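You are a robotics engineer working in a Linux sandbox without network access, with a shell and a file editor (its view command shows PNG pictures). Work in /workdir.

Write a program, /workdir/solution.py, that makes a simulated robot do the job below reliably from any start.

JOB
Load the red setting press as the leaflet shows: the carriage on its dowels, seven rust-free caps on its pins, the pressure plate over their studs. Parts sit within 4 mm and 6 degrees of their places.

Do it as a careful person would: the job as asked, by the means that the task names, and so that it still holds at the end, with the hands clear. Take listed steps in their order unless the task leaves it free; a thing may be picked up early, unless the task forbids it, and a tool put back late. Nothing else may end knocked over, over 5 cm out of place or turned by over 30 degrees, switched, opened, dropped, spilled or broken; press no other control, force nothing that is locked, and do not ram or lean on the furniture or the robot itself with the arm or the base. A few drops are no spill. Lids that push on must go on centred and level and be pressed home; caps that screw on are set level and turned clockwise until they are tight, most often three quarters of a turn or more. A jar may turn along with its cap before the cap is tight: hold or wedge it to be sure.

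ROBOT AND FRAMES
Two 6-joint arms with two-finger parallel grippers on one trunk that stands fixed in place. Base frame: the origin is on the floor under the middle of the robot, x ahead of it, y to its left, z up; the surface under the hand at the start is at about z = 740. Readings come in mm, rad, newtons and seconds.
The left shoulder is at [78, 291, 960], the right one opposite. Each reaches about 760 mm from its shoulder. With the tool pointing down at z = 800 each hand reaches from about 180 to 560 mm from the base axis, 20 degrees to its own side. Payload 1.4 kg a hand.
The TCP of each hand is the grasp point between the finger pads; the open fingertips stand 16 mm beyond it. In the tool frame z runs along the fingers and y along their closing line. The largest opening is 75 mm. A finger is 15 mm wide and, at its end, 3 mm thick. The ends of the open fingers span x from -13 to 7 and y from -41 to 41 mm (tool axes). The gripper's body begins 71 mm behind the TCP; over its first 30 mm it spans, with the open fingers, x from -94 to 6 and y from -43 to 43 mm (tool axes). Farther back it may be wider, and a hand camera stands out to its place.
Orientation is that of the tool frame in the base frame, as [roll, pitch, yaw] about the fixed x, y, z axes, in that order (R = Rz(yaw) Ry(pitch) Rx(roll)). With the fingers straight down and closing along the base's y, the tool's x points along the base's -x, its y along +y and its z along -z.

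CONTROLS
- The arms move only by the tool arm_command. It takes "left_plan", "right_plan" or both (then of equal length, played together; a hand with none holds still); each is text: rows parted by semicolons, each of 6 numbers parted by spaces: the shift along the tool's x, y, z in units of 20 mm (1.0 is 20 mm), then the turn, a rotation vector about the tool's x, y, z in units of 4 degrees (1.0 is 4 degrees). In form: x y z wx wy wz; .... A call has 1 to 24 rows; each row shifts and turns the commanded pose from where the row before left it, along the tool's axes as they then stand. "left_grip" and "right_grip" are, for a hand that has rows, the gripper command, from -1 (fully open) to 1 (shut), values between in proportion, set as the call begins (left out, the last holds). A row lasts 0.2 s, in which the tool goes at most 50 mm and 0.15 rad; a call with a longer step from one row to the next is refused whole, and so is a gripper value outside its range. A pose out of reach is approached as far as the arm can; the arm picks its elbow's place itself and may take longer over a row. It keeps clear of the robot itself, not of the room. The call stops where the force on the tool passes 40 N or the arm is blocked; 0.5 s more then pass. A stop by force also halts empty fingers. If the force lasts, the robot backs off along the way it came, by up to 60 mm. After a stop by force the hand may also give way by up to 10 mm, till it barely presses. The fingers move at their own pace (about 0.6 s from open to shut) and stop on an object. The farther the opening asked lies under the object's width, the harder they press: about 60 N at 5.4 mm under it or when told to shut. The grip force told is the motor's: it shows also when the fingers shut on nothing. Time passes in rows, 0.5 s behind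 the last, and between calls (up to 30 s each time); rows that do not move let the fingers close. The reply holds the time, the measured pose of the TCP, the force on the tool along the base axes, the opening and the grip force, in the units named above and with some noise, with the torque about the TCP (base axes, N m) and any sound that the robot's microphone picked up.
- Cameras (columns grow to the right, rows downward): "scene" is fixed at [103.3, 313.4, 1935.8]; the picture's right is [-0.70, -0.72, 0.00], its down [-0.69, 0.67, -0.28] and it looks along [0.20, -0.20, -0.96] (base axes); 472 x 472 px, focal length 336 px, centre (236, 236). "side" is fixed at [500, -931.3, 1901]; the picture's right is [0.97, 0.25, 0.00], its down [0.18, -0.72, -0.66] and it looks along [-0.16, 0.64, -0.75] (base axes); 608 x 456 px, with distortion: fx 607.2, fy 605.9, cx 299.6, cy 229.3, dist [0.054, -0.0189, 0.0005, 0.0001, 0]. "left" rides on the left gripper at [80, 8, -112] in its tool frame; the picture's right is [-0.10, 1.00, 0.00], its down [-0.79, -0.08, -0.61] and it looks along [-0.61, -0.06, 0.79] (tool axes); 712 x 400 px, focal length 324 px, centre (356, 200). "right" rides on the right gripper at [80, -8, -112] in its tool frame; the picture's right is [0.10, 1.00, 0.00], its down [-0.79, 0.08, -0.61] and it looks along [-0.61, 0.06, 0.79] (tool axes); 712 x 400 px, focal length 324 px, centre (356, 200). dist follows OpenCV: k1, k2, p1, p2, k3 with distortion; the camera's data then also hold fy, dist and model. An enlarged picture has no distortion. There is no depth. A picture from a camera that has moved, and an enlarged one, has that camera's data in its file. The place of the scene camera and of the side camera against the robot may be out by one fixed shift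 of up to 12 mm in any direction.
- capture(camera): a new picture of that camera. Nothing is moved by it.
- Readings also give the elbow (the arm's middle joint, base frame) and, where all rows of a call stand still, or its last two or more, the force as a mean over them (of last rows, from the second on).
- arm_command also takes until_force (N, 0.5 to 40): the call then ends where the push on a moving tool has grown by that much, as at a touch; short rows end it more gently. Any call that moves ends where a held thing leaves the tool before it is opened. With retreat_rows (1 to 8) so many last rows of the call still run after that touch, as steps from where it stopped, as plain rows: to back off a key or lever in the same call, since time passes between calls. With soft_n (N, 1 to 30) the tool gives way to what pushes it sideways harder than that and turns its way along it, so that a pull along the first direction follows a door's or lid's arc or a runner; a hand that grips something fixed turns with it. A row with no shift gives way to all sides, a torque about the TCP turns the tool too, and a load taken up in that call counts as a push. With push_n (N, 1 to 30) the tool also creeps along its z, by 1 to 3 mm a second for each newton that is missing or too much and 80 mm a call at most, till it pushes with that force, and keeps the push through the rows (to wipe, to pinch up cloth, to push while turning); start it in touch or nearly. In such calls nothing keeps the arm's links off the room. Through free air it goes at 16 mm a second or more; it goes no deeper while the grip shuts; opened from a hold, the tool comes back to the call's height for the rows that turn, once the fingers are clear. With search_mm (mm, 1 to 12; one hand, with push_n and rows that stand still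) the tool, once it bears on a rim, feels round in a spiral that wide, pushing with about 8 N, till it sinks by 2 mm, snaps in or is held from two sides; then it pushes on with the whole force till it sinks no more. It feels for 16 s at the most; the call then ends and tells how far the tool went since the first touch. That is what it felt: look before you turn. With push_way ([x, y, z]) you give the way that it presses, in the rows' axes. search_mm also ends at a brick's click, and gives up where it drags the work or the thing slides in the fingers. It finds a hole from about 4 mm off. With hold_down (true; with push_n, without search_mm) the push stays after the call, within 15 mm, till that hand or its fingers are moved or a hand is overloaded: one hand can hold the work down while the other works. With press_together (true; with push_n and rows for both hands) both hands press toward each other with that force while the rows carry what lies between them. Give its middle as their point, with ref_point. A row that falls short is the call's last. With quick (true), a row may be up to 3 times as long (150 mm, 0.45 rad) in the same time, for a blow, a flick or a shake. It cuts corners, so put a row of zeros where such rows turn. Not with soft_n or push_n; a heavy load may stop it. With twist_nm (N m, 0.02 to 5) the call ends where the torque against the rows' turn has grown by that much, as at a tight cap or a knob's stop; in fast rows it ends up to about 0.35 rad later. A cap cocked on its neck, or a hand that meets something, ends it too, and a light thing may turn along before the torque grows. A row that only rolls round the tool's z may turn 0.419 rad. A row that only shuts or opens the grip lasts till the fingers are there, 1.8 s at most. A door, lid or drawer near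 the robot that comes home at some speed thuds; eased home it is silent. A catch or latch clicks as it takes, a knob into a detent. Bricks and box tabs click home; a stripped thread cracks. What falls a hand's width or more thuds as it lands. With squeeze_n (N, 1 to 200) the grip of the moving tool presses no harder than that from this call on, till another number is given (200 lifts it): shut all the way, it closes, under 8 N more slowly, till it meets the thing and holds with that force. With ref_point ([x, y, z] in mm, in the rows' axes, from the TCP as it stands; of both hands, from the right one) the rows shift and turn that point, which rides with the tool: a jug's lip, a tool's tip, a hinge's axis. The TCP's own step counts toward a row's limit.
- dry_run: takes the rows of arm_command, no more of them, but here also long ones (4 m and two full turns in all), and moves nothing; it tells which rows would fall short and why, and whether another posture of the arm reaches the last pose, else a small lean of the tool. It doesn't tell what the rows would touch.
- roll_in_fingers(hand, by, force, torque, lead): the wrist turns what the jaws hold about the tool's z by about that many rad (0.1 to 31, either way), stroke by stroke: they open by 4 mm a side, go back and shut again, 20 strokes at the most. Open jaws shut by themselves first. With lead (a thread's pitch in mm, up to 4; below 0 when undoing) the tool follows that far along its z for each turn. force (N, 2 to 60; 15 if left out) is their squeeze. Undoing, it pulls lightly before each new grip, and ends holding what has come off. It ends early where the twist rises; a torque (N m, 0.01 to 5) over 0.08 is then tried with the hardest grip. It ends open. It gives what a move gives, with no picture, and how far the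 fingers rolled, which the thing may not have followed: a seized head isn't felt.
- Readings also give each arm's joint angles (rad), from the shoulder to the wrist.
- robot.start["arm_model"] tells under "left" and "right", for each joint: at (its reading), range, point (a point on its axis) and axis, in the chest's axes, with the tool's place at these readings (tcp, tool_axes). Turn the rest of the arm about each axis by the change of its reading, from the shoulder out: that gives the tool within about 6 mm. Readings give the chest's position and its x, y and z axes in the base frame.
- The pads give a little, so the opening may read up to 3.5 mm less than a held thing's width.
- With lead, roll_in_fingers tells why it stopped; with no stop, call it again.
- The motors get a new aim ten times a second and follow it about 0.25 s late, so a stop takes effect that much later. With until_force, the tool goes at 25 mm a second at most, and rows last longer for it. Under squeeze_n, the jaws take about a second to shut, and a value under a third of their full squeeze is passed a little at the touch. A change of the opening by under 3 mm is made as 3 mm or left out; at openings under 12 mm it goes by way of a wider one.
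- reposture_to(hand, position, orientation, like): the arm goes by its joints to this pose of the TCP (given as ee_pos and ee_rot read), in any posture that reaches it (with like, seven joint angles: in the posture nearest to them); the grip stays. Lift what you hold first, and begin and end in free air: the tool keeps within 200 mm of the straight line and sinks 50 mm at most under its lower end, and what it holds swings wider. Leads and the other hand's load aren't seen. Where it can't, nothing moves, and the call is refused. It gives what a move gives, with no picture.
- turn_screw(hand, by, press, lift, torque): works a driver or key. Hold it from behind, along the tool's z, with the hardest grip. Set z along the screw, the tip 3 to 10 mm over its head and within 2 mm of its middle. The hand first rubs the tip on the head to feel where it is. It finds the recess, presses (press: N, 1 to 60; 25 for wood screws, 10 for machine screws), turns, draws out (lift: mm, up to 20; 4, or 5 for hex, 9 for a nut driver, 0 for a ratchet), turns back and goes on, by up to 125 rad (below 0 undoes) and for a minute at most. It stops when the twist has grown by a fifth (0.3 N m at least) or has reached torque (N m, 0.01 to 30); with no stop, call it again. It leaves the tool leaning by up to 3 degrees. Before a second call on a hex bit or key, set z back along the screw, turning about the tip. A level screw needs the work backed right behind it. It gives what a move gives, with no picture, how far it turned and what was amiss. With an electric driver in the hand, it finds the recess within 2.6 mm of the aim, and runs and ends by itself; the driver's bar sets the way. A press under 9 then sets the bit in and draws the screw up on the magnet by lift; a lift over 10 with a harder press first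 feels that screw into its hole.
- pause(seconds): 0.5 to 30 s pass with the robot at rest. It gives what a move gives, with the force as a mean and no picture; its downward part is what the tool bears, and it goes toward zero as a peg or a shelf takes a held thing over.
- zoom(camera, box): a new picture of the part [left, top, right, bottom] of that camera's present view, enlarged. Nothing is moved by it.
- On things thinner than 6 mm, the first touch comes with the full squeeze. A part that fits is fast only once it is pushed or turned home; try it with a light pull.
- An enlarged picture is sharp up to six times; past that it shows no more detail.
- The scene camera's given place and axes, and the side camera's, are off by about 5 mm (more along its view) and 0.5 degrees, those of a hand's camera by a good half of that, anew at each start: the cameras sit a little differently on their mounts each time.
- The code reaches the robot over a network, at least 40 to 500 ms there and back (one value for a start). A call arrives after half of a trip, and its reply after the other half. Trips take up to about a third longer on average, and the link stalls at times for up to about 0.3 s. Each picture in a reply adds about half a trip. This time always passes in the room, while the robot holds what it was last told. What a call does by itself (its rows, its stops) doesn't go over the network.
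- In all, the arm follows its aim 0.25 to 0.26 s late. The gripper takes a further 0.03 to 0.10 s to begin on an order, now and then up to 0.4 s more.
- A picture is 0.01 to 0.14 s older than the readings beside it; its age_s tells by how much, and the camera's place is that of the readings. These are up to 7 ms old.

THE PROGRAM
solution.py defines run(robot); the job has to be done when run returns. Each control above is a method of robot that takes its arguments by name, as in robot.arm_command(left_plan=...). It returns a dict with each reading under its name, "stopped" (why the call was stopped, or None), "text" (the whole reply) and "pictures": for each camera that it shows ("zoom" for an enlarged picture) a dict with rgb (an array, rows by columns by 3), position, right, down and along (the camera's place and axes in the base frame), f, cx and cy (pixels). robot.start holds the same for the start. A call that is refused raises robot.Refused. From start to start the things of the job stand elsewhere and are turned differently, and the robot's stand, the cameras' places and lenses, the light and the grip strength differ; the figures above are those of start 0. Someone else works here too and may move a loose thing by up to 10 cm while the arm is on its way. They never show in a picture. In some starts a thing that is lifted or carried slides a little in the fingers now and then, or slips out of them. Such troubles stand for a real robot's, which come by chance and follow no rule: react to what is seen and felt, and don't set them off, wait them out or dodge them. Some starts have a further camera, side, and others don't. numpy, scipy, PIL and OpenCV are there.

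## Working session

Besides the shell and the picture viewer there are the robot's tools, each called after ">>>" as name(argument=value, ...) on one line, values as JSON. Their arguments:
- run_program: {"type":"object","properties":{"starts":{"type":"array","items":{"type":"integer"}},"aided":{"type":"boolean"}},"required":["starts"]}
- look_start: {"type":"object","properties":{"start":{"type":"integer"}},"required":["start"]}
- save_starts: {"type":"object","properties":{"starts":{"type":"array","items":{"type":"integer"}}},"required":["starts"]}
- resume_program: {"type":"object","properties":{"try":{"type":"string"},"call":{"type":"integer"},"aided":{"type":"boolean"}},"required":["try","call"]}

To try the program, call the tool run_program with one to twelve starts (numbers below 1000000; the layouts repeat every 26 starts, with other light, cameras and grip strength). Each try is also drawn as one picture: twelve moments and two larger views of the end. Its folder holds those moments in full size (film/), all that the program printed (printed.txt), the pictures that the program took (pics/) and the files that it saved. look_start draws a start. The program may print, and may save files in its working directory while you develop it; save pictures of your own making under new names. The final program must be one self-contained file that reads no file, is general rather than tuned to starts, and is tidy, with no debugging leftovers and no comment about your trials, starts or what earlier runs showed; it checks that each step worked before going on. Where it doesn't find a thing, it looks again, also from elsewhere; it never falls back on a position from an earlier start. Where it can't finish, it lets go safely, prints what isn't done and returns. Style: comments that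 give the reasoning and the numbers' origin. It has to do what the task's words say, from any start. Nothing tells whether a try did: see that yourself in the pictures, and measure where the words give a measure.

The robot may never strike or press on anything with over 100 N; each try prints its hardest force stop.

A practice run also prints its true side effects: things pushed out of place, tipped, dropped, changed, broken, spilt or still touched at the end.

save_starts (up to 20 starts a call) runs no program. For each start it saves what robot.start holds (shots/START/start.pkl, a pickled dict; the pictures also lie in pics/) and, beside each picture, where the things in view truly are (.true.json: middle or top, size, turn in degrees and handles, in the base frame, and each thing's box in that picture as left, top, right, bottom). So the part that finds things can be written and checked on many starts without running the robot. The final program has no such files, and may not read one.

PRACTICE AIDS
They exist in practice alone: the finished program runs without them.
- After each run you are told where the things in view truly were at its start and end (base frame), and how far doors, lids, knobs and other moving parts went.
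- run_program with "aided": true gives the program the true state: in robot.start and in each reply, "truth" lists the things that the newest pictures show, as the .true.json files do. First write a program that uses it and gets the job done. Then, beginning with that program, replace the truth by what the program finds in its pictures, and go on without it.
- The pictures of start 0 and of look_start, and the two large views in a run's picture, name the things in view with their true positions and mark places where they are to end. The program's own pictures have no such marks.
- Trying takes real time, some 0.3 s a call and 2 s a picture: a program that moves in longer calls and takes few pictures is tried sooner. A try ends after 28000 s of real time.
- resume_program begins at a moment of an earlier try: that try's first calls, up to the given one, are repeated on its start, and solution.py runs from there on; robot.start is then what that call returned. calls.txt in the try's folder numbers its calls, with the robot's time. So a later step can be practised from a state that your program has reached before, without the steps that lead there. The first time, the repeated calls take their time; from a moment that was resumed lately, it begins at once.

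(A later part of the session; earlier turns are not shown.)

```bash
cd /workdir; cat src/d_vision.py src/e_belief.py
```

```text
# ======================================================================================
# Vision: a shape's edges are laid onto the edges of a picture.
# ======================================================================================
def camera_pose(data):
    axes = np.array([data["right"], data["down"], data["along"]], float).T
    return pose(data["position"], Rotation.from_matrix(axes).as_matrix())


class Picture:
    def __init__(self, data, camera):
        self.camera, self.rgb = camera, np.ascontiguousarray(data["rgb"][..., :3])
        self.f, self.centre = data["f"], np.array([data["cx"], data["cy"]])
        if np.any(data.get("dist", 0)):
            lens = lambda fy: np.array([[self.f, 0, data["cx"] - 0.5], [0, fy, data["cy"] - 0.5], [0, 0, 1]])
            self.rgb = cv2.undistort(self.rgb, lens(data.get("fy", self.f)), np.array(data["dist"], float),
                                     None, lens(self.f))
        self.size = np.array(self.rgb.shape[1::-1])
        self.image = cv2.GaussianBlur(self.rgb.astype(np.float32), (0, 0), 0.7)
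        # Most of a picture is plain, so its median slope is its grain; an edge has to stand out from that.
        self.faint = 1.2 + 2.0 * float(np.median(np.sqrt((self.slope(1, 0) ** 2).mean(2))))
        self._maps = {}

    def slope(self, *way):
        return cv2.Sobel(self.image, -1, *way) / 8

    def pixels(self, Q):
        return self.centre + self.f * Q[..., :2] / np.maximum(Q[..., 2:], 1.0)

    def shows(self, Q, border=3):
        u = self.pixels(Q)
        return (Q[..., 2] > 20) & (u > border).all(-1) & (u < self.size - border).all(-1)

    def edge_strength(self, u, normals, blur):
        """How much edge with these normals lies near the pixels u (last but one axis: the samples)."""
        if not self._maps:
            x, y, ways = self.slope(1, 0), self.slope(0, 1), ring_points((0, 0), [(1, 0)], 16)[:8, :2]
            g = np.array([((x * c + y * s) ** 2).mean(2) for c, s in ways])
            # Only a slope's crest counts, or a soft shadow would outweigh the thin outline of a bright cap.
            beside = lambda m, way: cv2.warpAffine(m, np.c_[np.eye(2), way], m.shape[::-1])
            crest = np.array([(m >= beside(m, way)) & (m > beside(m, -way)) for m, way in zip(g, ways)])
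            g = 255 * g / (g + 2 * self.faint ** 2)
            # Texture, which is strong both ways, cancels.
            self._maps[0] = (crest * np.maximum(g - np.roll(g, 4, 0), 0)).astype(np.uint8)
        if blur not in self._maps:
            blurred = [cv2.GaussianBlur(m.astype(np.float32), (0, 0), blur) for m in self._maps[0]]
            self._maps[blur] = np.array([np.pad(cv2.convertScaleAbs(m, alpha=3 * blur), 1) for m in blurred])
        way = np.round(np.arctan2(normals[:, 1], normals[:, 0]) * 8 / math.pi).astype(int) % 8
        v = np.clip(u + 1, 0, self.size + 1).astype(np.int32)
        return self._maps[blur][way, v[..., 1], v[..., 0]]

    def crossings(self, u, normals, reach):
        """Offsets and strengths (0 to 1) of the edges that cross each normal within reach pixels."""
        along = np.arange(-reach - 1, reach + 1.01, 0.5)
        profile = 0
        for aside in range(-2, 3):
            at = u[:, None] - 0.5 + along[:, None] * normals[:, None] + aside * normals[:, None, ::-1] * (1, -1)
            profile = profile + cv2.remap(self.image, at.astype(np.float32), None, cv2.INTER_LINEAR,
                                          borderMode=cv2.BORDER_REPLICATE) / 5
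        slope = np.sqrt(((profile[:, 2:] - profile[:, :-2]) ** 2).mean(2))
        a, b, c = slope[:, :-2], slope[:, 1:-1], slope[:, 2:]
        peak = (b > a) & (b >= c)
        return (along[2:-2] + peak * 0.25 * (a - c) / np.minimum(a - 2 * b + c, -1e-6),
                peak * b ** 2 / (b ** 2 + self.faint ** 2))


def unhidden(Q, blockers):
    """Which points of the camera's frame no blocker (shape, pose in that frame, growth) hides."""
    free = np.ones(len(Q), bool)
    for shape, X, grow in blockers:
        back = inv(X)
        local = apply(back, Q)
        for solid in shape.solids:
            i = np.flatnonzero(free)
            free[i[solid.hides(back[:3, 3], local[i], grow)]] = False
    return free


class Outline:
    """The edge samples that a picture should show of a shape at the pose X in the camera's frame."""

    def __init__(self, picture, shape, X, blockers=(), border=3):
        self.picture = picture
        points, steps = shape.edges(inv(X)[:3, 3])
        Q = apply(X, points)
        keep = unhidden(Q, [(shape, X, -0.5)])
        whole = keep.sum()
        keep &= picture.shows(Q, border)
        keep[keep] = unhidden(Q[keep], blockers)
        self.points, self.steps, self.share = points[keep], steps[keep], keep.sum() / max(whole, 1)
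        self.put(X)

    def put(self, X):
        """Pixels, normals, weights (one for 4 pixels of edge) and the pixels' rates for a nudge of X."""
        self.X, Q, half = X, apply(X, self.points), self.steps @ X[:3, :3].T / 2
        self.u = self.picture.pixels(Q)
        run = self.picture.pixels(Q + half) - self.picture.pixels(Q - half)
        self.normals = unit(run)[:, ::-1] * (-1, 1)
        self.weights = np.minimum(1.0, np.linalg.norm(run, axis=1) / 4)
        depth = np.maximum(Q[:, 2, None, None], 1.0)
        shift = (np.eye(2, 3) - Q[:, :2, None] * UP / depth) * self.picture.f / depth
        self.rates = np.concatenate([shift, np.cross((Q - X[:3, 3])[:, None], shift)], 2)

    def guesses(self, spread):
        """The few best poses on a grid over 3 sigma of spread, and the grid's step in pixels."""
        root = np.linalg.cholesky(spread)
        moves = self.rates @ root
        size, ways = np.linalg.eigh(np.einsum("nij,nik->jk", moves, moves) / len(moves))
        size, step = np.sqrt(np.maximum(size, 1e-9)), 2.0
        while np.prod(2 * np.round(3 * size / step) + 1) > 12000:
            step += 1.0
        axes = [np.arange(-n, n + 1) * step / s for n, s in zip(np.round(3 * size / step), size)]
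        grid = np.stack(np.meshgrid(*axes), -1).reshape(-1, 6)
        grid = grid[np.linalg.norm(grid, axis=1) < 3.6]
        some = slice(None, None, 1 + len(moves) // 250)
        merit = np.concatenate([
            self.picture.edge_strength(self.u[some] + np.tensordot(part, moves[some] @ ways, (1, 2)),
                                       self.normals[some], 0.6 * step) @ self.weights[some]
            for part in np.array_split(grid, 1 + len(grid) // 1000)])
        merit *= 1 - 0.01 * (grid ** 2).sum(1)
        found = []
        while len(found) < 4 and merit.max() > 0.6 * (found[0][0] if found else 0):
            best = grid[merit.argmax()]
            found.append((merit.max(), nudge(self.X, root @ ways @ best)))
            merit[np.linalg.norm((grid - best) * size, axis=1) < 2.1 * step] = 0
        return [X for _, X in found] or [self.X], step

    def settle(self, prior, spread, widths):
        """Pulls the samples onto the picture's edges, with a catch range (pixels) that narrows."""
        stiffness = np.linalg.inv(spread)
        for width in widths:
            at, strength = self.picture.crossings(self.u, self.normals, int(3 * width) + 1)
            J, d, back = np.einsum("ni,nij->nj", self.normals, self.rates), np.zeros(6), offset(prior, self.X)
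            for _ in range(4):
                near = strength * np.exp(-0.5 * ((at - (J @ d)[:, None]) / width) ** 2)
                total = near.sum(1) + 1e-9
                miss = (near * at).sum(1) / total
                pull = J.T * (self.weights * total / (total + 0.15) / width ** 2)
                d = np.linalg.solve(pull @ J + stiffness, pull @ miss - stiffness @ back)
            self.put(nudge(self.X, d))
        # score: the share of the outline that lies on an edge; info and rest: what the picture alone says.
        self.score = float(near.max(1) @ self.weights / self.weights.sum())
        self.info = pull @ J + np.diag([1e-5] * 3 + [1e-1] * 3)
        self.rest = np.linalg.solve(self.info, pull @ (miss - J @ d))
        return self


def fit(picture, shape, X, spread, blockers, hints=()):
    """The best Outline near the pose X, which is known to the covariance spread; None if too little shows.
    Hints are poses that are tried besides those that the search finds."""
    first = Outline(picture, shape, X, blockers)
    if first.weights.sum() < 15:
        return None
    guesses, step = first.guesses(spread)
    starts, best = list(hints), None
    for guess in guesses:
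        first.put(guess)
        starts.append(first.settle(X, spread, [w for w in (7, 5, 3.5, 2.5, 1.7) if w <= step]).X)
    for start in starts:
        again = Outline(picture, shape, start, blockers)
        if again.weights.sum() >= 15:
            again.settle(X, spread, (1.3, 1.0, 1.0))
            d = offset(X, again.X)
            again.surprise = float(d @ np.linalg.solve(spread, d))
            again.merit = again.score - 0.005 * again.surprise
            if best is None or again.merit > best.merit:
                best = again
    return best


def scan(picture, shape, places, step, stances, count):
    """Merits and poses of the likeliest ways for a shape to rest on places (step mm apart) in these stances."""
    view = inv(picture.camera.world())
    places = places[picture.shows(apply(view, places), 0)]
    if not len(places):
        return []
    distance = np.linalg.norm(apply(view, places), axis=1).mean()
    blur = max(2.0, round(0.5 * step * picture.f / distance))
    merit, best = np.zeros(len(places)), np.zeros(len(places), int)
    # Within a tile of a tenth of the distance the outline keeps its form.
    tiles = np.unique(np.round(places / (0.1 * distance)), axis=0, return_inverse=True)[1].ravel()
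    for tile in range(tiles.max() + 1):
        i = np.flatnonzero(tiles == tile)
        middle = places[i].mean(0)
        for k, stance in enumerate(stances):
            o = Outline(picture, shape, view @ shifted(stance, middle), border=-1e4)
            some = slice(None, None, 1 + len(o.u) // 120)
            if len(o.u) < 10:
                continue
            Q = apply(o.X, o.points[some]) + ((places[i] - middle) @ view[:3, :3].T)[:, None]
            m = picture.edge_strength(picture.pixels(Q), o.normals[some], blur) @ o.weights[some]
            m /= o.weights[some].sum()
            best[i] = np.where(m > merit[i], k, best[i])
            merit[i] = np.maximum(m, merit[i])
    found = []
    while len(found) < count and merit.max() > 0:
        i = merit.argmax()
        found.append((merit[i], shifted(stances[best[i]], places[i])))
        merit[np.linalg.norm(places - places[i], axis=1) < 22] = 0
    return found


# ======================================================================================
# Belief: one Kalman filter over the arms' errors, the cameras' places and the things' poses.
# Only relative poses are ever seen, so they have to share one covariance.
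# ======================================================================================
def skew(p):
    return np.cross(np.eye(3), p)


class Belief:
    def __init__(self):
        self.P, self.parts = np.zeros((0, 0)), []

    def add(self, part, sigma):
        part.index = len(self.P) + np.arange(len(sigma))
        self.P = np.pad(self.P, (0, len(sigma)))
        self.parts.append(part)
        self.forget(part.index, sigma)

    def forget(self, index, sigma, keep=0.0):
        self.P[index] *= keep
        self.P[:, index] *= keep
        self.P[index, index] += (1 - keep ** 2) * np.square(sigma)

    def seen_from(self, camera, frame):
        """A frame's pose in a camera's frame, and its rates for the state."""
        C, T = camera.world(), frame.world()
        J = frame.twists() - camera.twists()
        return inv(C) @ T, np.vstack([C[:3, :3].T @ (J[:3] - skew(T[:3, 3]) @ J[3:]), C[:3, :3].T @ J[3:]])

    def predict(self, camera, frame):
        X, H = self.seen_from(camera, frame)
        return X, H @ self.P @ H.T + np.diag(np.square([0.3] * 3 + [0.002] * 3))

    def measure(self, camera, frame, outline):
        # Neighbouring samples share their errors, and the shapes are only good to 0.2 mm and 0.1 degree.
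        noise = 3 * np.linalg.inv(outline.info) + np.diag(np.square([0.2] * 3 + [0.1 * DEG] * 3))
        done = np.zeros(len(self.P))
        for _ in range(3):
            X, H = self.seen_from(camera, frame)
            gain = self.P @ H.T @ np.linalg.inv(H @ self.P @ H.T + noise)
            change = gain @ (offset(X, outline.X) + outline.rest + H @ done)
            for part in self.parts:
                part.shift((change - done)[part.index])
            done = change
        self.P = self.P - gain @ H @ self.P
        self.P = (self.P + self.P.T) / 2


class Frame:
    """An uncertain pose: in the base frame, or in the tool frame of the arm that it rides on."""

    def __init__(self, belief, T, sigma, arm=None):
        self.belief, self.T, self.arm = belief, T, arm
        belief.add(self, sigma)

    def put(self, T, sigma, arm=None):
        self.T, self.arm = T, arm
        self.belief.forget(self.index, sigma)

    def shift(self, d):
        self.T = nudge(self.T, d)

    def world(self):
        return self.arm.tool() @ self.T if self.arm else self.T

    def twists(self):
        """The frame's motion (shift at the base's origin, turn) for each number of the state."""
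        J = self.arm.twists() if self.arm else np.zeros((6, len(self.belief.P)))
        R = self.arm.tool()[:3, :3] if self.arm else np.eye(3)
        J[:, self.index] = np.block([[R, skew(self.world()[:3, 3]) @ R], [0 * R, R]])
        return J


def sigma(shift, height, lean, yaw):
    """Standard deviations of a pose, from mm and degrees."""
    return np.array([shift, shift, height, lean * DEG, lean * DEG, yaw * DEG])
```

```bash
cd /workdir; cat src/h_world.py
```

```text
# ======================================================================================
# The world: what is known of the things, and how it is brought up to date from pictures.
# ======================================================================================
def turned(degrees, T=np.eye(4)):
    return [flat(0, 0, 0, a * DEG) @ T for a in degrees]


def tipped(degrees):
    """A cap that leans by so much, resting on the origin."""
    R = turn([0, degrees * DEG, 0])
    points = thing_balls(SHAPES["cap"])[:, :3] @ R.T
    return pose(-points[points[:, 2] < points[:, 2].min() + 0.5].mean(0), R)


# A right fit has 0.65 to 0.9 of its outline on edges (bright caps on the grey table least), a wrong one under 0.5.
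# The tray's ribs, though, can pass for nearly 0.8 of the tray's rim, or of a cap that is free to lie in any way.
ABSENT, MATCH, LIKELY, SURE, CERTAIN = 0.5, 0.56, 0.62, 0.73, 0.8
# For each kind, largest first: how many there are, its least half width, the search's step and stances, and the
# score that finds one.
Kind = collections.namedtuple("Kind", "count half step stances score")
KINDS = {"tray": Kind(1, 68.0, 8.0, turned(range(0, 180, 6)), CERTAIN),
         "carriage": Kind(1, 68.0, 6.0, turned(np.arange(0, 60, 7.5)), SURE),
         "plate": Kind(1, 68.0, 6.0, turned(range(0, 60, 10)), SURE),
         "cap": Kind(8, CAP_RADIUS, 3.0, turned([0]), LIKELY)}
# A cap that has slipped out may come to lie on the table, or to rest in any way on or against something.
LYING = turned(range(0, 360, 10), tipped(90))
PROPPED = turned([0]) + [T for lean, step in ((22, 45), (45, 24), (68, 15), (90, 12), (110, 15))
                         for T in turned(range(0, 360, step), tipped(lean))]


class Thing(Frame):
    def __init__(self, belief, kind, T):
        super().__init__(belief, T, np.zeros(6))
        self.kind, self.shape, self.balls = kind, SHAPES[kind], thing_balls(SHAPES[kind])
        self.seated = self.missed = False
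        self.score, self.votes, self.tried = 0.0, {}, []        # its best fit, its colours, holds that failed

    def points(self):
        return apply(self.world(), self.balls[:, :3])

    def middle(self):
        points = self.points()
        return (points.min(0) + points.max(0)) / 2

    def colour(self):
        return max(self.votes, key=self.votes.get, default=None)

    def fallen(self):
        return self.kind == "cap" and lean_of(self.world()) > 12 * DEG

    def spread(self, shift, yaw, height=0.4, lean=0.1):
        """Standard deviations for a thing that rests on something level; a standing cap has no yaw."""
        if self.fallen():
            return sigma(shift, max(height, shift / 3), max(lean, yaw / 2), yaw)
        return sigma(shift, height, lean, 0 if self.kind == "cap" else yaw)

    def doubt(self, spread):
        self.belief.P[self.index, self.index] += np.square(spread)


def cap_colour(picture, X, blockers):
    """The colour of a cap's side, and how many pixels' worth of it shows."""
    profile = [(18.6, 18), (18.6, 28), (18.6, 38), (18.6, 48), (17.3, 55), (13.5, 60.6)]
    P = ring_points((0, 0), profile, 24)
    normals = unit(P - np.minimum(P[:, 2:], 47) * UP) @ X[:3, :3].T
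    Q = apply(X, P)
    Q = Q[((unit(Q) * normals).sum(1) < -0.3) & picture.shows(Q) & unhidden(Q, blockers)]
    if len(Q) < 8:
        return None, 0
    u = picture.pixels(Q).astype(int)
    r, g, b = np.median(picture.image[u[:, 1], u[:, 0]], 0) + 1
    if g < 55 and 0.95 < b / g < 1.4:
        return None, 0        # that is the black tray; a bright cap has 65 or more even in the shade
    # Blue to green is about 1.8 for blue caps, 1.0 for bright ones and 0.75 for the others, which are darker too.
    # Red to green is 1.7 for rust and 1.0 for olive; it is asked last, as bright caps mirror the press.
    colour = "blue" if b > 1.4 * g else "bright" if b / g + g / 400 > 1.1 else "rusty" if r > 1.36 * g else "olive"
    return colour, len(Q) * picture.f / X[2, 3]


class World:
    def __init__(self, robot):
        self.robot, self.belief, self.things, self.press = robot, Belief(), [], None
        self.lost = []                                                # what has vanished, and from where
        self.ghosts = []                                              # the axes of fallen caps that were not there
        self.arms = [Arm(robot, hand, self.belief) for hand in HANDS]
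        self.probe = Frame(self.belief, np.eye(4), np.zeros(6))       # stands in for a thing that is sought
        self.cameras = {name: Frame(self.belief, camera_pose(data), sigma(9, 12, 0.6, 0.6))
                        for name, data in robot.start["pictures"].items() if name not in HANDS}

    def capture(self, name):
        return Picture(self.robot.capture(camera=name)["pictures"][name], self.cameras[name])

    def zoom(self, name, point, span):
        """An enlarged picture of a fixed camera, about span mm high, round a point."""
        data, camera = self.robot.start["pictures"][name], self.cameras[name]
        Q, size = apply(inv(camera.world()), point), np.array(data["rgb"].shape[1::-1])
        half = size / 2 * np.clip(span * data["f"] / Q[2] / size[1], 0.1, 1)
        middle = np.clip((data["cx"], data["cy"]) + data["f"] * Q[:2] / Q[2], half, size - half)
        box = [int(v) for v in np.r_[middle - half, middle + half]]
        return Picture(self.robot.zoom(camera=name, box=box)["pictures"]["zoom"], camera)

    def blockers(self, C, but=None, arms=True):
        """All that may hide something from a camera at the pose C."""
        view = inv(C)
        found = [(t.shape, view @ t.world(), 1.0) for t in self.things if t is not but]
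        found += [(SHAPES["bench"], view @ self.press.world(), -2.0), (SHAPES["trunk"], view, 0.0)]
        for arm in self.arms if arms else ():
            found += [(gripper_shape(round(arm.gap)), view @ arm.tool(), 2.5), (arm.links(), view, 0.0)]
        return found

    def try_at(self, picture, kind, T, spread, blockers):
        self.probe.put(T, spread)
        return fit(picture, SHAPES[kind], *self.belief.predict(picture.camera, self.probe), blockers)

    def add(self, kind, T, spread, picture, outline, blockers):
        """A new thing that rests as T does, as far as spread says, but at the place and yaw of an outline."""
        d = offset(T, picture.camera.world() @ outline.X)
        thing = Thing(self.belief, kind, nudge(T, d * (spread > sigma(0, 2, 1, 0))))
        thing.doubt(spread)
        self.accept(picture, thing, outline, blockers)
        self.things.append(thing)
        return thing

    def find_press(self, whole, name=None):
        """The press is the largest red thing whose edges fit; name is that of a camera that can enlarge it."""
        r, g, b = whole.image.transpose(2, 0, 1)
        red = (r > 1.3 * np.maximum(g, b) + 10) & (g - b < 0.25 * (r - g))        # pale red too, but no orange
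        red = cv2.morphologyEx(red.astype(np.uint8), cv2.MORPH_CLOSE, np.ones((5, 5)))
        _, _, stats, middles = cv2.connectedComponentsWithStats(red)
        C, steps = whole.camera.world(), np.arange(-120, 121, 6.0)
        for i in 1 + np.argsort(-stats[1:, cv2.CC_STAT_AREA])[:3]:
            # The red's middle lies about 130 mm behind the press's origin, and as high over it.
            ray = C[:3, :3] @ np.r_[(middles[i] - whole.centre) / whole.f, 1]
            point = C[:3, 3] + ray * (TABLE + 130 - C[2, 3]) / min(ray[2], -0.2)
            picture = self.zoom(name, point, 800) if name else whole
            around, guesses = np.array([(point[0] + x, point[1] + y, TABLE) for x in steps for y in steps]), []
            for stance in turned(range(-90, 91, 5)):       # it opens toward the robot
                guesses += scan(picture, SHAPES["press"], around - 130 * stance[:3, 0], 6, [stance], 1)
            fits = [(self.try_at(picture, "press", T, sigma(6, 1, 0.2, 2.5), []), T)
                    for _, T in sorted(guesses, key=lambda guess: -guess[0])[:4]]
            best, T = max(fits, key=lambda f: f[0].score if f[0] else 0, default=(None, None))
            if best and best.score > LIKELY and best.share > 0.25:
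                self.press = self.add("press", T, sigma(30, 0, 0, 10), picture, best, [])
                return True
        return False

    def table(self, step):
        """A grid over the table's top, less what the leaflet and the bench's other things cover."""
        grid = np.stack(np.meshgrid(np.arange(-222, 400, step), np.arange(-540, 645, step), [0.0]), -1).reshape(-1, 3)
        return apply(self.press.world(), grid[Room([(SHAPES["bench"], np.eye(4))]).each(grid + 10 * UP) > 9])

    def free(self, kind, places):
        """Those places (raised to the tray's floor for a cap in it) where the known things leave this kind room."""
        places, others = places.copy(), []
        for thing in self.things:
            if {thing.kind, kind} != {"tray", "cap"}:
                others += [] if thing.arm else [(thing.shape, thing.world())]
            elif kind == "cap":
                inside = (np.abs(apply(inv(thing.world()), places)[:, :2]) < TRAY_HALF).all(1)
                places[inside, 2] = TABLE + TRAY_FLOOR
        return places[Room(others).each(places + 4 * UP, 0.6 * KINDS[kind].half) > 0]

    def floors(self, places):
        """The places, raised onto what is low enough to fall on: the tray, the press's floor, the carriage."""
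        room = Room([(t.shape, t.world()) for t in self.things if not t.arm])
        for _ in range(11):
            places = places + 4 * (room.each(places + 2 * UP) < 0)[:, None] * UP
        return places[room.each(places + 2 * UP) >= 0]

    def tiles(self, name, places, span=430.0):
        """Enlarged pictures of a fixed camera that together show all these places."""
        view = inv(self.cameras[name].world())
        Q = apply(view, places)
        u, step = Q[:, :2] / Q[:, 2:], 0.68 * span / np.median(Q[:, 2])
        count = np.ceil(np.ptp(u, axis=0) / step + 1e-6)
        cell = np.minimum((u - u.min(0)) / (np.ptp(u, axis=0) + 1e-6) * count, count - 1).astype(int)
        for c in np.unique(cell, axis=0):
            mine = (cell == c).all(1)
            middle = np.r_[(u[mine].min(0) + u[mine].max(0)) / 2, 1] * Q[mine, 2].mean()
            yield self.zoom(name, apply(inv(view), middle) + 25 * UP, span)

    def accept(self, picture, thing, outline, blockers):
        self.belief.measure(picture.camera, thing, outline)
        thing.score, thing.missed = max(thing.score, outline.score), False
        if thing.kind == "cap" and not (thing.arm or thing.seated):
            colour, weight = cap_colour(picture, outline.X, blockers)
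            if colour:
                thing.votes[colour] = thing.votes.get(colour, 0) + weight

    def match(self, picture, thing, blockers):
        """A known thing's best outline, and the spread by which it must have moved to be there (or None).
        The wide search is for what may have slid in the fingers, or come to rest askew on its seat."""
        X, known = self.belief.predict(picture.camera, thing)
        if thing is self.press:
            return fit(picture, thing.shape, X, known, blockers), None
        axes = np.kron(np.eye(2), (inv(thing.arm.tool()) @ picture.camera.world() if thing.arm
                                   else picture.camera.world())[:3, :3])
        widened = lambda spread: known + axes.T @ np.diag(spread ** 2) @ axes
        moved = sigma(2, 2, 2, 2) if thing.arm else thing.spread(3, 2)
        best = fit(picture, thing.shape, X, widened(moved / 2), blockers)
        if best and (thing.arm and best.merit < 0.9 * thing.score or thing.seated and best.score < MATCH):
            wide = sigma(7, 7, 7, 7) if thing.arm else thing.spread(3, 3, 6, 5)
            other = fit(picture, thing.shape, X, widened(wide), blockers, [best.X])
            if other and other.merit > best.merit + 0.07:
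                best, moved = other, wide
        d = offset(X, best.X) if best else np.zeros(6)
        return best, moved if d @ np.linalg.solve(known, d) > 20 else None

    def observe(self, picture):
        """Measures the known things in a picture and returns the outlines of those that were seen.
        A loose thing that should have shown plainly, but does not, is forgotten."""
        seen, camera = {}, picture.camera
        # What the hand holds comes first as it hides the rest, then the large things, which tell the camera's pose.
        for thing in sorted(self.things, key=lambda t: (not t.arm, -len(t.shape.points))):
            if thing.kind == "tray" and camera.arm:
                continue        # from close by, its ribs pass for its rim
            blockers = self.blockers(camera.world(), thing)
            outline, moved = self.match(picture, thing, blockers)
            if outline and outline.score > MATCH and outline.surprise < 30 and outline.share > 0.12:
                if moved is not None:
                    thing.doubt(moved)
                self.accept(picture, thing, outline, blockers)
                seen[thing] = outline
            elif outline and outline.score < ABSENT and outline.share > 0.5:
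                thing.missed = True
                if not (thing is self.press or thing.seated or thing.arm):
                    self.forget(thing)
        return seen

    def forget(self, thing):
        self.things.remove(thing)
        if thing.fallen() and not thing.arm:
            self.ghosts.append(apply(thing.world(), np.outer((0, CAP_MIDDLE, CAP_TOP), UP)))
        self.lost.append((thing.kind, thing.colour(), np.r_[thing.middle()[:2], TABLE]))

    def lacks(self, kind):
        return sum(t.kind == kind and t.score > LIKELY for t in self.things) < KINDS[kind].count

    def loose(self, kind, colour):
        return [t for t in self.things if t.kind == kind and t.colour() == colour and not t.seated]

    def in_view(self, picture, step):
        """The places on the table that a picture shows; those of a hand's camera only up to 480 mm away."""
        places = self.table(step)
        Q = apply(inv(picture.camera.world()), places)
        return places[picture.shows(Q, 0) & (Q[:, 2] < (480 if picture.camera.arm else np.inf))]

    def unhidden(self, picture, places, height):
        C = picture.camera.world()
        return places[unhidden(apply(inv(C), places + height * UP), self.blockers(C))]

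    def discover(self, picture, kind):
        """Adds the standing things of a kind that a picture shows and that are not known yet."""
        count, _, step, stances, least = KINDS[kind]
        places = self.free(kind, self.in_view(picture, step))
        if kind == "cap":
            places = self.unhidden(picture, places, 55)
        spread = sigma(step, 0.5, 0.1, 0 if kind == "cap" else 3)
        for _, T in scan(picture, SHAPES[kind], places, step, stances, 2 + count):
            blockers = self.blockers(picture.camera.world())
            # The carriage's pins look the same every 60 degrees; only its rim tells how it is turned.
            fits = [(self.try_at(picture, kind, T @ Z, spread, blockers), T @ Z)
                    for Z in turned(range(0, 360, 60) if kind == "carriage" else [0])]
            best, T = max(fits, key=lambda f: f[0].score if f[0] else 0)
            if best and best.score > least and best.share > (0.4 if kind == "tray" else 0.55):
                place = np.r_[(picture.camera.world() @ best.X)[:2, 3], TABLE]
                if len(self.free(kind, place[None])):
                    self.add(kind, T, spread * (4, 4, 1, 1, 1, 3), picture, best, blockers)
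                    if count == 1:
                        return

    def fallen_caps(self, picture, colour):
        """Matches for such a cap that lies on the table, leans on something, or rests on top of something.
        Each is a merit and what add takes.  A pose that has proved false before gives way to others."""
        C, others = picture.camera.world(), Room([(t.shape, t.world()) for t in self.things if not t.arm])
        places, blockers = self.unhidden(picture, self.floors(self.in_view(picture, 4.0)), 25), self.blockers(C)
        low, near = places[:, 2] < TABLE + 1, others.each(places + 10 * UP, 40) < 0
        tight, free = sigma(4, 0.5, 0.3, 6), sigma(4, 6, 7, 6)
        for where, stances, spread, tries, least in ((low, LYING, tight, 4, LIKELY), (~low, PROPPED, free, 10, CERTAIN),
                                                     (low & near, PROPPED, free, 3, SURE)):
            for _, T in scan(picture, SHAPES["cap"], places[where], 4.0, stances, tries):
                outline = self.try_at(picture, "cap", T, spread, blockers)
                if not outline or outline.share < 0.55 or cap_colour(picture, outline.X, blockers)[0] != colour:
                    continue
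                axis = apply(C @ outline.X, np.outer((0, CAP_MIDDLE, CAP_TOP), UP))
                score = outline.score - 0.04 * sum(np.linalg.norm(axis - ghost, axis=1).max() < 10
                                                   for ghost in self.ghosts)
                touches = others.each(apply(C @ outline.X, thing_balls(SHAPES["cap"])[:, :3])).min() < 5
                if score > least and others.each(axis)[1] > 6 and (touches or stances is LYING):
                    yield score - least / 2, (T, spread * (4, 4, 1, 1, 1, 3), picture, outline, blockers)

    def seek(self, pictures, wanted=None):
        """Seeks the kinds that are not all known.  A wanted cap (kind, colour) is also sought on its side."""
        cap_wanted = lambda: wanted and wanted[0] == "cap" and (self.lacks("cap") or not self.loose(*wanted))
        for kind, picture in itertools.product(KINDS, pictures):
            if (self.lacks(kind) or kind == "cap" and cap_wanted()) and not (kind == "tray" and picture.camera.arm):
                self.discover(picture, kind)
        matches = [m for picture in pictures if cap_wanted() for m in self.fallen_caps(picture, wanted[1])]
        if matches:
            self.add("cap", *max(matches, key=lambda match: match[0])[1])

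    def survey(self, name, wanted=None):
        """Looks over the whole table with a fixed camera."""
        self.observe(self.zoom(name, self.press.middle(), 600))
        pictures = list(self.tiles(name, self.table(20.0)))
        for picture in pictures:
            self.observe(picture)
        self.seek(pictures, wanted)

    def room(self, arm, but=None, cover=False):
        """The obstacles for an arm; with cover, also all the room that a loose thing could have been moved to."""
        extra, k = Shape(1), -np.sign(ARM_BASE[arm.hand][1])
        extra.block(box_points((-350, 125), (k * 235, k * 700), (870, 1300)))        # the other arm, parked
        extra.block(box_points((-118, 159), (-452, 452), (782, 888)))                # the robot keeps off its board
        obstacles = [(t.shape, t.world()) for t in self.things if t is not but and not t.arm]
        if cover:
            extra.block(apply(self.press.world(), box_points((-228, 468), (-548, 652), (0, LOOSE_TOP))))
        return Room(obstacles + [(SHAPES["bench"], self.press.world()), (SHAPES["trunk"], np.eye(4)),
                                 (extra, np.eye(4))])
```

```bash
cd /workdir; cat src/f_arm.py src/g_plan.py
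```

```text
# ======================================================================================
# An arm.  Its readings are out by a few degrees in each joint; the belief holds that error as a
# lasting part and a small part (play, sag) that is forgotten as the arm moves.
# ======================================================================================
JOINT_ERROR = np.array([1.3, 1.3, 1.3, 3.0, 3.0, 3.5]) * DEG
PLAY = np.r_[np.array([0.15, 0.2, 0.2, 0.3, 0.3, 0.3]) * DEG, 0.6, 0.6, 0.6]
OPEN = 75.0
TOUCH, PRESSING = 15.0, 22.0        # N; the joints' friction explains neither such a rise, nor such a force at rest


class Trouble(Exception):
    """A step did not go as planned; the job looks again and tries anew."""


class Arm:
    def __init__(self, robot, hand, belief):
        self.robot, self.hand, self.belief = robot, hand, belief
        self.error, self.q = np.zeros(15), None
        self.load = self.holds = None        # what it carries, and by which part
        belief.add(self, np.r_[JOINT_ERROR, PLAY])
        self.note(robot.start)
        self.aim = self.read()        # the commanded pose, which the rows move on
        self.mount = inv(self.read()) @ camera_pose(robot.start["pictures"][hand])
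        self.camera = Frame(belief, self.mount, sigma(3, 3, 0.3, 0.3), self)
        self.fingers = Frame(belief, np.eye(4), sigma(0.2, 0.2, 0.1, 0.1), self)

    def note(self, reply):
        self.gap, self.force = reply[self.hand + "_finger_gap"], np.array(reply[self.hand + "_force"])
        self.reads(pose(reply[self.hand + "_ee_pos"],
                        Rotation.from_euler("xyz", reply[self.hand + "_ee_rot"]).as_matrix()))

    def reads(self, T):
        q = inverse(self.hand, T)
        if self.q is not None:
            self.loosen(math.exp(-np.linalg.norm(q - self.q) / 0.7))
        self.q = q

    def loosen(self, keep):
        self.belief.forget(self.index[6:], PLAY, keep)
        self.error[6:] *= keep

    def shift(self, d):
        self.error = self.error + d

    def read(self):
        return forward(self.hand, self.q)[0]

    def joints(self):
        return self.q + self.error[:6] + self.error[6:12]

    def tool(self):
        """Where the tool truly is, as far as is known."""
        return shifted(forward(self.hand, self.joints())[0], self.error[12:])

    def links(self):
        """The arm as a shape in the base frame: bars 100 mm thick from the board to the gripper's housing."""
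        T, points, _ = forward(self.hand, self.joints())
        chain = [points[0] - 50 * UP, *points[1:5], apply(T, (-TCP_ASIDE, 0, -125))]
        shape, ball = Shape(1), ring_points((0, 0), [(25, -43), (50, 0), (25, 43)], 6)
        for a, b in zip(chain, chain[1:]):
            shape.block(np.vstack([a + ball, b + ball]))
        return shape

    def twists(self):
        _, points, axes = forward(self.hand, self.joints())
        J = np.zeros((6, len(self.belief.P)))
        J[:, self.index] = np.hstack([np.hstack([np.cross(points, axes), axes]).T] * 2 + [np.eye(6, 3)])
        return J

    def readings_for(self, T):
        """The joint readings at which the tool truly is at T."""
        return inverse(self.hand, shifted(T, -self.error[12:])) - self.error[:6] - self.error[6:12]

    def command(self, rows, **options):
        """Plays rows (shift and turn along the tool's axes); returns why it was stopped, if it was."""
        plan = "; ".join(" ".join(f"{v:.4f}" for v in np.r_[row[:3] / 20, row[3:] / (4 * DEG)]) for row in rows)
        try:
            reply = self.robot.arm_command(**{self.hand + "_plan": plan}, **options)
        except self.robot.Refused as refusal:
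            raise Trouble(f"a move was refused ({refusal})") from refusal
        self.note(reply)
        stopped = reply["stopped"] or ("out of reach" if "out of reach" in reply["text"] else None)
        for row in rows:
            self.aim = self.aim @ pose(row[:3], turn(row[3:]))
        if stopped or "push_n" in options:
            self.aim = self.read()
        return stopped

    def follow(self, path, pace=30.0, **options):
        """Goes through the true poses of path at pace mm a row; returns why it was stopped, if it was."""
        goals = list(forward(self.hand, self.readings_for(path))[0])
        while goals:
            # Rows reckoned from the reading keep the command's lead, which makes up for sag.  A lead of over 20 mm
            # (40 if it is upward, as under a load) means that a joint is held, though, and would throw the hand off
            # its path once that is free; it is dropped.
            lead = offset(self.read(), self.aim)
            sag = np.linalg.norm(lead * (1, 1, 1, 250, 250, 250)) < 20 + np.clip(lead[2], 0, 20)
            at, rows = self.read() if sag else self.aim, []
            while goals and len(rows) < 22:
                d = offset(at, goals[0])
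                n = math.ceil(max(np.linalg.norm(d[:3]) / pace, np.linalg.norm(d[3:]) / 0.13, 0.5))
                rows.append((d.reshape(2, 3) @ at[:3, :3]).ravel() / n)
                at = nudge(at, d / n)
                if n == 1:
                    goals.pop(0)
            stopped = self.command(rows + [np.zeros(6)] * (0 if goals else 2), **options)
            if stopped:
                return stopped
        return None

    def go(self, T, within=1.0, pace=15.0, **options):
        """Goes straight to T, to within so many mm sideways and about twice that in height.  Each move
        comes to rest some 0.6 mm off by chance, so small misses are only half made up for."""
        for _ in range(10):
            d = offset(self.tool(), T)
            miss = max(np.linalg.norm(d[:2]), abs(d[2]) / 1.8, np.linalg.norm(d[3:]) / (0.7 * DEG))
            if miss < within:
                return None
            stopped = self.follow([nudge(self.tool(), d * (1.0 if miss > 2.0 else 0.6))], pace, **options)
            if stopped or np.linalg.norm(self.force) > PRESSING:
                return stopped or "it presses on something"
        return "it does not get there" if miss > within + 2 else None

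    def wait(self, **options):
        return self.command([np.zeros(6)] * 5, **options)

    def open(self, gap):
        return self.wait(**{self.hand + "_grip": 1 - gap / (OPEN / 2)})

    def picture(self):
        data = self.robot.capture(camera=self.hand)["pictures"][self.hand]
        self.reads(camera_pose(data) @ inv(self.mount))
        return Picture(data, self.camera)


def hand_balls(gap):
    """The gripper as balls (x, y, z, radius) in the tool frame; points where it has to get into gaps."""
    balls = []
    for z in (16, 11, 5, -2, -11, -20, -30, -41, -52, -64):
        x0, t = (np.interp(-z, -FINGER[:, 0], FINGER[:, i]) for i in (1, 2))
        xs = np.linspace(x0, 6, 2 + int((6 - x0) / (7 if z > -25 else 16)))
        balls += [(x, k * (gap / 2 + y), z, 0) for x in xs for y in (0, t) for k in (-1, 1)]
    balls += [(x, y, -77, 14) for x in np.linspace(-82, -6, 5) for y in (-31, -10, 10, 31)]            # body
    balls += [(x, y, z, 1) for x in np.linspace(-94, 6, 6) for y in (-43, 43) for z in (-64, -90)]
    balls += [(-44, 0, z, 32) for z in (-105, -125, -145)]                                             # housing
    balls += [(86 + 0.79 * a - 0.61 * b, y, -120 + 0.61 * a + 0.79 * b, 8)                             # camera
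              for a, y, b in box_points((-17, 17), (-17, 17), (-7, 7))]
    return np.array(balls + [(87, 0, -118, 25), (50, 0, -118, 14), (20, 0, -118, 14)])                 # its bracket


def link_balls(points, axes):
    """Forearm, wrist and their motors as balls, about 5 mm fatter than they are, for an array of postures."""
    _, _, elbow, wrist, knuckle, _ = np.moveaxis(points, 1, 0)
    centres = [elbow + s * (wrist - elbow) for s in np.linspace(0, 1, 7)]
    centres += [(wrist + knuckle) / 2] + [knuckle + s * axes[:, 4] for s in (0, 22, 44)]
    return np.dstack([np.stack(centres, 1), np.tile([55] + [48] * 6 + [46, 39, 39, 39], (len(points), 1))])


def thing_balls(shape):
    points = np.vstack([solid.points for solid in shape.solids] + [shape.points[::4]])
    return np.c_[points, np.zeros(len(points))]


# ======================================================================================
# Planning: how much room a pose has, free ways between poses, and holds.
# ======================================================================================
AMPLE, TIGHT = 30.0, 1.0        # more clearance than the one makes no difference, less than the other will not do
LOOSE_TOP = TRAY_FLOOR + CAP_TOP
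LIFT = 100.0                    # takes a thing's underside over all loose things


class Room:
    """Obstacles, given as (shape, pose)."""

    def __init__(self, obstacles):
        self.groups = []
        for shape, T in obstacles:
            boxes = [apply(T, solid.points) for solid in shape.solids]
            self.groups.append((inv(T), shape.solids, np.min([b.min(0) for b in boxes], 0),
                                np.max([b.max(0) for b in boxes], 0)))

    def clearance(self, balls):
        """The least distance from the obstacles for each set of balls (sets x balls x 4)."""
        return self.each(balls[..., :3].reshape(-1, 3), balls[..., 3].ravel()).reshape(balls.shape[:2]).min(1)

    def each(self, P, r=0.0):
        least, r = np.full(len(P), AMPLE), r + np.zeros(len(P))
        close = lambda Q, reach, low, high: np.flatnonzero(
            (np.abs(Q - (low + high) / 2) < (high - low) / 2 + reach[:, None] + AMPLE).all(1))
        for back, solids, low, high in self.groups:
            i = close(P, r, low, high)
            local, reach = apply(back, P[i]), r[i]
            for solid in solids if len(i) else ():
                j = close(local, reach, solid.low, solid.high)
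                least[i[j]] = np.minimum(least[i[j]], solid.distance(local[j]) - reach[j])
        return least


def placed(poses, balls):
    poses = np.asarray(poses)
    P = balls[:, :3] @ poses[:, :3, :3].transpose(0, 2, 1) + poses[:, None, :3, 3]
    return np.concatenate([P, np.broadcast_to(balls[:, 3:], (*P.shape[:2], 1))], 2)


def slack(arm, T):
    """How far (rad) the joints are from their stops, and from a straight or a tightly folded elbow.  The range
    binds the readings; the stops themselves bind the true angles, which are known to 3 degrees."""
    read, true = arm.readings_for(T), inverse(arm.hand, T)
    low, high = np.minimum(read, true - 3 * DEG), np.maximum(read, true + 3 * DEG)
    return np.minimum(np.minimum(low - JOINT_LOW, JOINT_HIGH - high).min(-1),
                      np.minimum(read[..., 2] - FOREARM_BEND - 0.2, 2.65 - read[..., 2]))


def clearance(arm, room, poses, balls):
    """For each tool pose, the room that the arm has with these balls on its tool."""
    hand, (_, points, axes) = placed(poses, balls), forward(arm.hand, inverse(arm.hand, poses))
    # The robot keeps its hand 40 mm off the middle line of the upper arm.
    off, along = hand[..., :3] - points[:, 1:2], unit(points[:, 2:3] - points[:, 1:2])
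    off -= np.clip((off * along).sum(2, keepdims=True), 0, UPPER_ARM) * along
    own = (np.linalg.norm(off, axis=2) - hand[..., 3]).min(1) - 45
    return np.minimum(own, room.clearance(np.concatenate([hand, link_balls(points, axes)], 1)))


def polar(arm, T):
    v = T[:3, 3] - ARM_BASE[arm.hand]
    azimuth = math.atan2(v[1], v[0])
    return np.array([azimuth, math.hypot(v[0], v[1]), T[2, 3]]), rot_z(-azimuth) @ T[:3, :3]


def from_polar(arm, c, R):
    x, y, _ = ARM_BASE[arm.hand]
    return pose((x + c[1] * math.cos(c[0]), y + c[1] * math.sin(c[0]), c[2]), rot_z(c[0]) @ R)


def sweep(arm, A, B):
    """Poses from A to B, 25 mm or 0.1 rad apart, on an arc about the arm's base."""
    (a, Ra), (b, Rb) = polar(arm, A), polar(arm, B)
    swing, spin = abs(b[0] - a[0]), turn_vector(Rb @ Ra.T)
    length = math.hypot(swing * max(a[1], b[1]), *(b - a)[1:])
    n = math.ceil(max(length / 25, (np.linalg.norm(spin) + swing) / 0.1, 0.5))
    return [from_polar(arm, a + s * (b - a), turn(s * spin) @ Ra) for s in np.arange(1, n + 1) / n]


def find_way(arm, room, balls, A, B, margin=14.0):
    """Poses from A to B that keep the margin (less near an end that has less itself), or None.
    Two trees grow from the ends toward random poses till they meet; then corners are cut."""
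    ends = np.array([A[:3, 3], B[:3, 3]])
    tight = clearance(arm, room, [A, B], balls) - 1.5
    stiff = min(0.03, slack(arm, A) - 0.02, slack(arm, B) - 0.02)

    def leg(start, end):
        """The free part of the sweep, and whether that is all of it."""
        poses = sweep(arm, start, end)
        away = np.linalg.norm(np.array(poses)[:, None, :3, 3] - ends, axis=2)
        free = clearance(arm, room, poses, balls) >= np.minimum(margin, (tight + 0.1 * away).min(1))
        n = np.argmin(np.r_[free & (slack(arm, poses) >= stiff), False])
        return poses[:n], n == len(poses)

    def grow(tree, T):
        """A tree is a list of ways from its root; the one that ends nearest to T is carried on toward it."""
        way = min(tree, key=lambda w: np.linalg.norm(offset(w[-1], T) * (1, 1, 1, 150, 150, 150)))
        poses, whole = leg(way[-1], T)
        tree += [way + poses[:n] for n in {len(poses) // 2, len(poses)} if n]
        return way + poses, whole

    (a, Ra), (b, Rb) = polar(arm, A), polar(arm, B)
    random, trees, T = np.random.default_rng(0), ([[A]], [[B]]), B
    for n in range(600):
        out, _ = grow(trees[n % 2], T)
        back, met = grow(trees[1 - n % 2], out[-1])
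        if met:
            way = (out + back[-2::-1])[::1 - 2 * (n % 2)]
            for _ in range(min(25, 5 * n)):
                i, j = sorted(random.integers(len(way), size=2))
                poses, whole = leg(way[i], way[j])
                if whole and len(poses) < j - i:
                    way[i + 1:j + 1] = poses
            return way[1:]
        s = random.choice([0, 1, random.random()])
        R = Ra if random.random() > s else Rb
        R = rot_z(random.random() * math.atan2(R[0, 1], R[1, 1]) + random.normal(0, 0.15)) @ R
        if not arm.load and random.random() < 0.4:
            R = R @ turn([0, random.uniform(-0.6, 0.6), 0])
        T = from_polar(arm, a + s * (b - a) + random.random() * random.uniform((-0.4, -260, -40), (0.4, 100, 220)), R)
    return None


PINCH = np.array([-1.0, 0.0, 10.0])       # a line through this point crosses the fingertip fully at any tilt
HEADINGS = np.arange(36) * 10 * DEG
SYMMETRY = {"cap": 36, "plate": 6, "carriage": 1}       # how many of the headings' turns leave a thing the same


def crowding(room):
    """A cost for having only so many mm of room: 1 at 8 mm, 8 at 2 mm, too much under TIGHT."""
    return np.where(room < TIGHT, np.inf, np.exp((8 - np.maximum(room, 0)) / 2.9))


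def pose_costs(arm, room, poses, balls, lift, leeway=0.0):
    """What each tool pose costs, from which the hand is to go straight up by lift, or which it comes down to."""
    ease = np.minimum(slack(arm, poses), slack(arm, shifted(poses, lift * UP))) + 0.03 * leeway
    least = np.where(ease > 0.01, AMPLE, 0.0)
    for rise in np.linspace(0, lift, 3):
        i = np.flatnonzero(least >= TIGHT)
        if len(i):
            least[i] = np.minimum(least[i], clearance(arm, room, shifted(poses[i], rise * UP), balls) + leeway)
    tilt = np.arctan2(-poses[:, 2, 0], -poses[:, 2, 2])        # a moderate forward tilt shows the camera the most
    return crowding(least) + 3 * np.exp(-np.maximum(ease, 0) / 0.15) + ((tilt - 20 * DEG) / (35 * DEG)) ** 2


def end_hold(floor, R):
    """A hold on an upright round part, with the fingertips down to the height floor."""
    lowest = min((R @ (np.array([x, 0, FINGER[0, 0]]) - PINCH))[2] for x in (6, FINGER[0, 1]))
    return pose((floor - lowest) * UP - R @ PINCH, R)


def side_hold(height, depth, R):
    """A hold across a cap's side, with the fingertips' leading corner at that height and depth beyond its axis."""
    inward = unit(R[:, 2] * (1, 1, 0))
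    corner = max((R @ (x, 0, FINGER[0, 0]) for x in (6, FINGER[0, 1])), key=lambda p: p @ inward)
    return pose(height * UP + depth * inward - corner, R)


class Holds:
    """All the holds of one sort on a round part: tool poses in the thing's frame, as an array by variant, tilt and
    heading.  A variant is a cost (for being less firm) and a function that makes the pose from the tool's axes."""

    def __init__(self, kind, width, opening, variants, tilts=range(-45, 91, 5)):
        self.kind, self.width, self.opening = kind, width, opening
        self.size = (len(variants), len(tilts), len(HEADINGS))
        self.poses = np.array([make(tool_axes(h, t * DEG)) for _, make in variants for t in tilts for h in HEADINGS])
        self.cost = np.array([cost for cost, _ in variants])[:, None, None]
        self.balls = hand_balls(opening)

    def gripped(self, gap):
        """The pads give by up to 3.5 mm, and the stud has a groove."""
        return -5.5 < gap - self.width < 2.5

    def at(self, arm, room, T, lift=LIFT):
        """What each hold costs on a thing at the pose T, which the open fingers have to pass on their way down."""
        poses, own = T @ self.poses, Room([(SHAPES[self.kind], T)])
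        cost = pose_costs(arm, room, poses, self.balls, lift)
        i = np.flatnonzero(np.isfinite(cost))
        for rise in (0, 10, 20) if len(i) and (self.kind == "carriage" or lean_of(T) > 12 * DEG) else ():
            cost[i] += crowding(own.clearance(placed(shifted(poses[i], rise * UP), self.balls)) + 2) / 6
        return cost.reshape(self.size)

    def any_turn(self, cost):
        """The costs at a place where the thing may be set down in any of its equal turns."""
        n = SYMMETRY[self.kind]
        return np.min([np.roll(cost, k * 36 // n, -1) for k in range(n)], 0)


def end_holds(kind, width, opening, *floors):
    return Holds(kind, width, opening, [(1.5 * n, functools.partial(end_hold, z)) for n, z in enumerate(floors)])


def side_holds(cost, height, depth):
    width = 2 * math.sqrt(CAP_RADIUS ** 2 - min(depth, 0) ** 2)
    return Holds("cap", width, 47.0, [(cost, functools.partial(side_hold, height, depth))],
                 [*range(-150, -29, 6), *range(30, 151, 6)])


# A cap is held by its stud, the carriage by its centre pin, the plate by its knob.
HOLDS = {"cap": end_holds("cap", 2 * STUD_RADIUS, 24.0, CAP_SHOULDER + 1.5),
         "carriage": end_holds("carriage", 27.4, 39.0, 17.0, 25.0),
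         "plate": end_holds("plate", 29.6, 44.0, 15.0, 24.0)}
# A fallen cap is also held by its side: at its middle, or near its open end if it is far off.  Where it has rolled
# against something, the fingertips stop short of its axis; at 7 mm short, a friction of 0.4 still holds it.
SIDE_HOLDS = [side_holds(*sort) for sort in ((0, CAP_MIDDLE, 10), (2, CAP_MIDDLE, 5), (4, 14, 7), (6, CAP_MIDDLE, 0),
                                             (8, 10, 2), (12, CAP_MIDDLE, -7))]
HOOK = hand_balls(0)[hand_balls(0)[:, 2] < -10]       # the shut gripper, less the tips that go into a hole


def best_hook(arm, room, plate):
    """The roomiest tool pose with the lowest corner of the shut fingertips in a hole of the plate, and its room.
    That corner goes to 1.5 mm over the table, which leaves 5 mm of the hole's wall to pull on."""
    poses, tip = [], np.array(box_points((FINGER[0, 1], 6), (-3, 3), (16,)))
    azimuth, holes = polar(arm, plate)[0][0], apply(plate, np.c_[PINS[1:], np.full(6, 1.5)])
    for swing, tilt, roll in itertools.product(range(-60, 61, 5), range(20, 56, 2), range(-30, 31, 10)):
        R = tool_axes(azimuth + swing * DEG, tilt * DEG) @ rot_z(roll * DEG)
        corner = min(tip @ R.T, key=lambda p: p[2])
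        poses += [T for T in (pose(hole - corner, R) for hole in holes) if slack(arm, T) > 0.05]
    free = [c for i in range(0, len(poses), 500) for c in clearance(arm, room, poses[i:i + 500], HOOK)]
    return max(zip(free, poses), key=lambda option: option[0], default=(-np.inf, None))


def slides(arm, room, plate, hook):
    """Straight pulls from a hook that keep arm and plate clear: the tool's last pose, and the plate's."""
    for way in ring_points((0, 0), [(1, 0)], 24):
        middle = plate[:3, 3]
        for length in range(10, 181, 10):
            T = shifted(hook, length * way)
            tip = np.r_[apply(T, (0, 0, 16))[:2], middle[2]]
            if (tip - middle) @ way < 15:
                break                                    # that would be a push, which goes astray
            middle = tip + 50 * unit(middle - tip)       # the plate trails behind its hole
            rim = ring_points(middle, [(68 + 6, middle[2] + 10)])
            if (slack(arm, T) < 0.03 or clearance(arm, room, [T], HOOK)[0] < 0 or room.each(rim).min() < 0
                    or room.each(rim - 20 * UP).max() > 0):
                break
            if length % 30 == 0:
                yield T, pose(middle, plate[:3, :3])
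```

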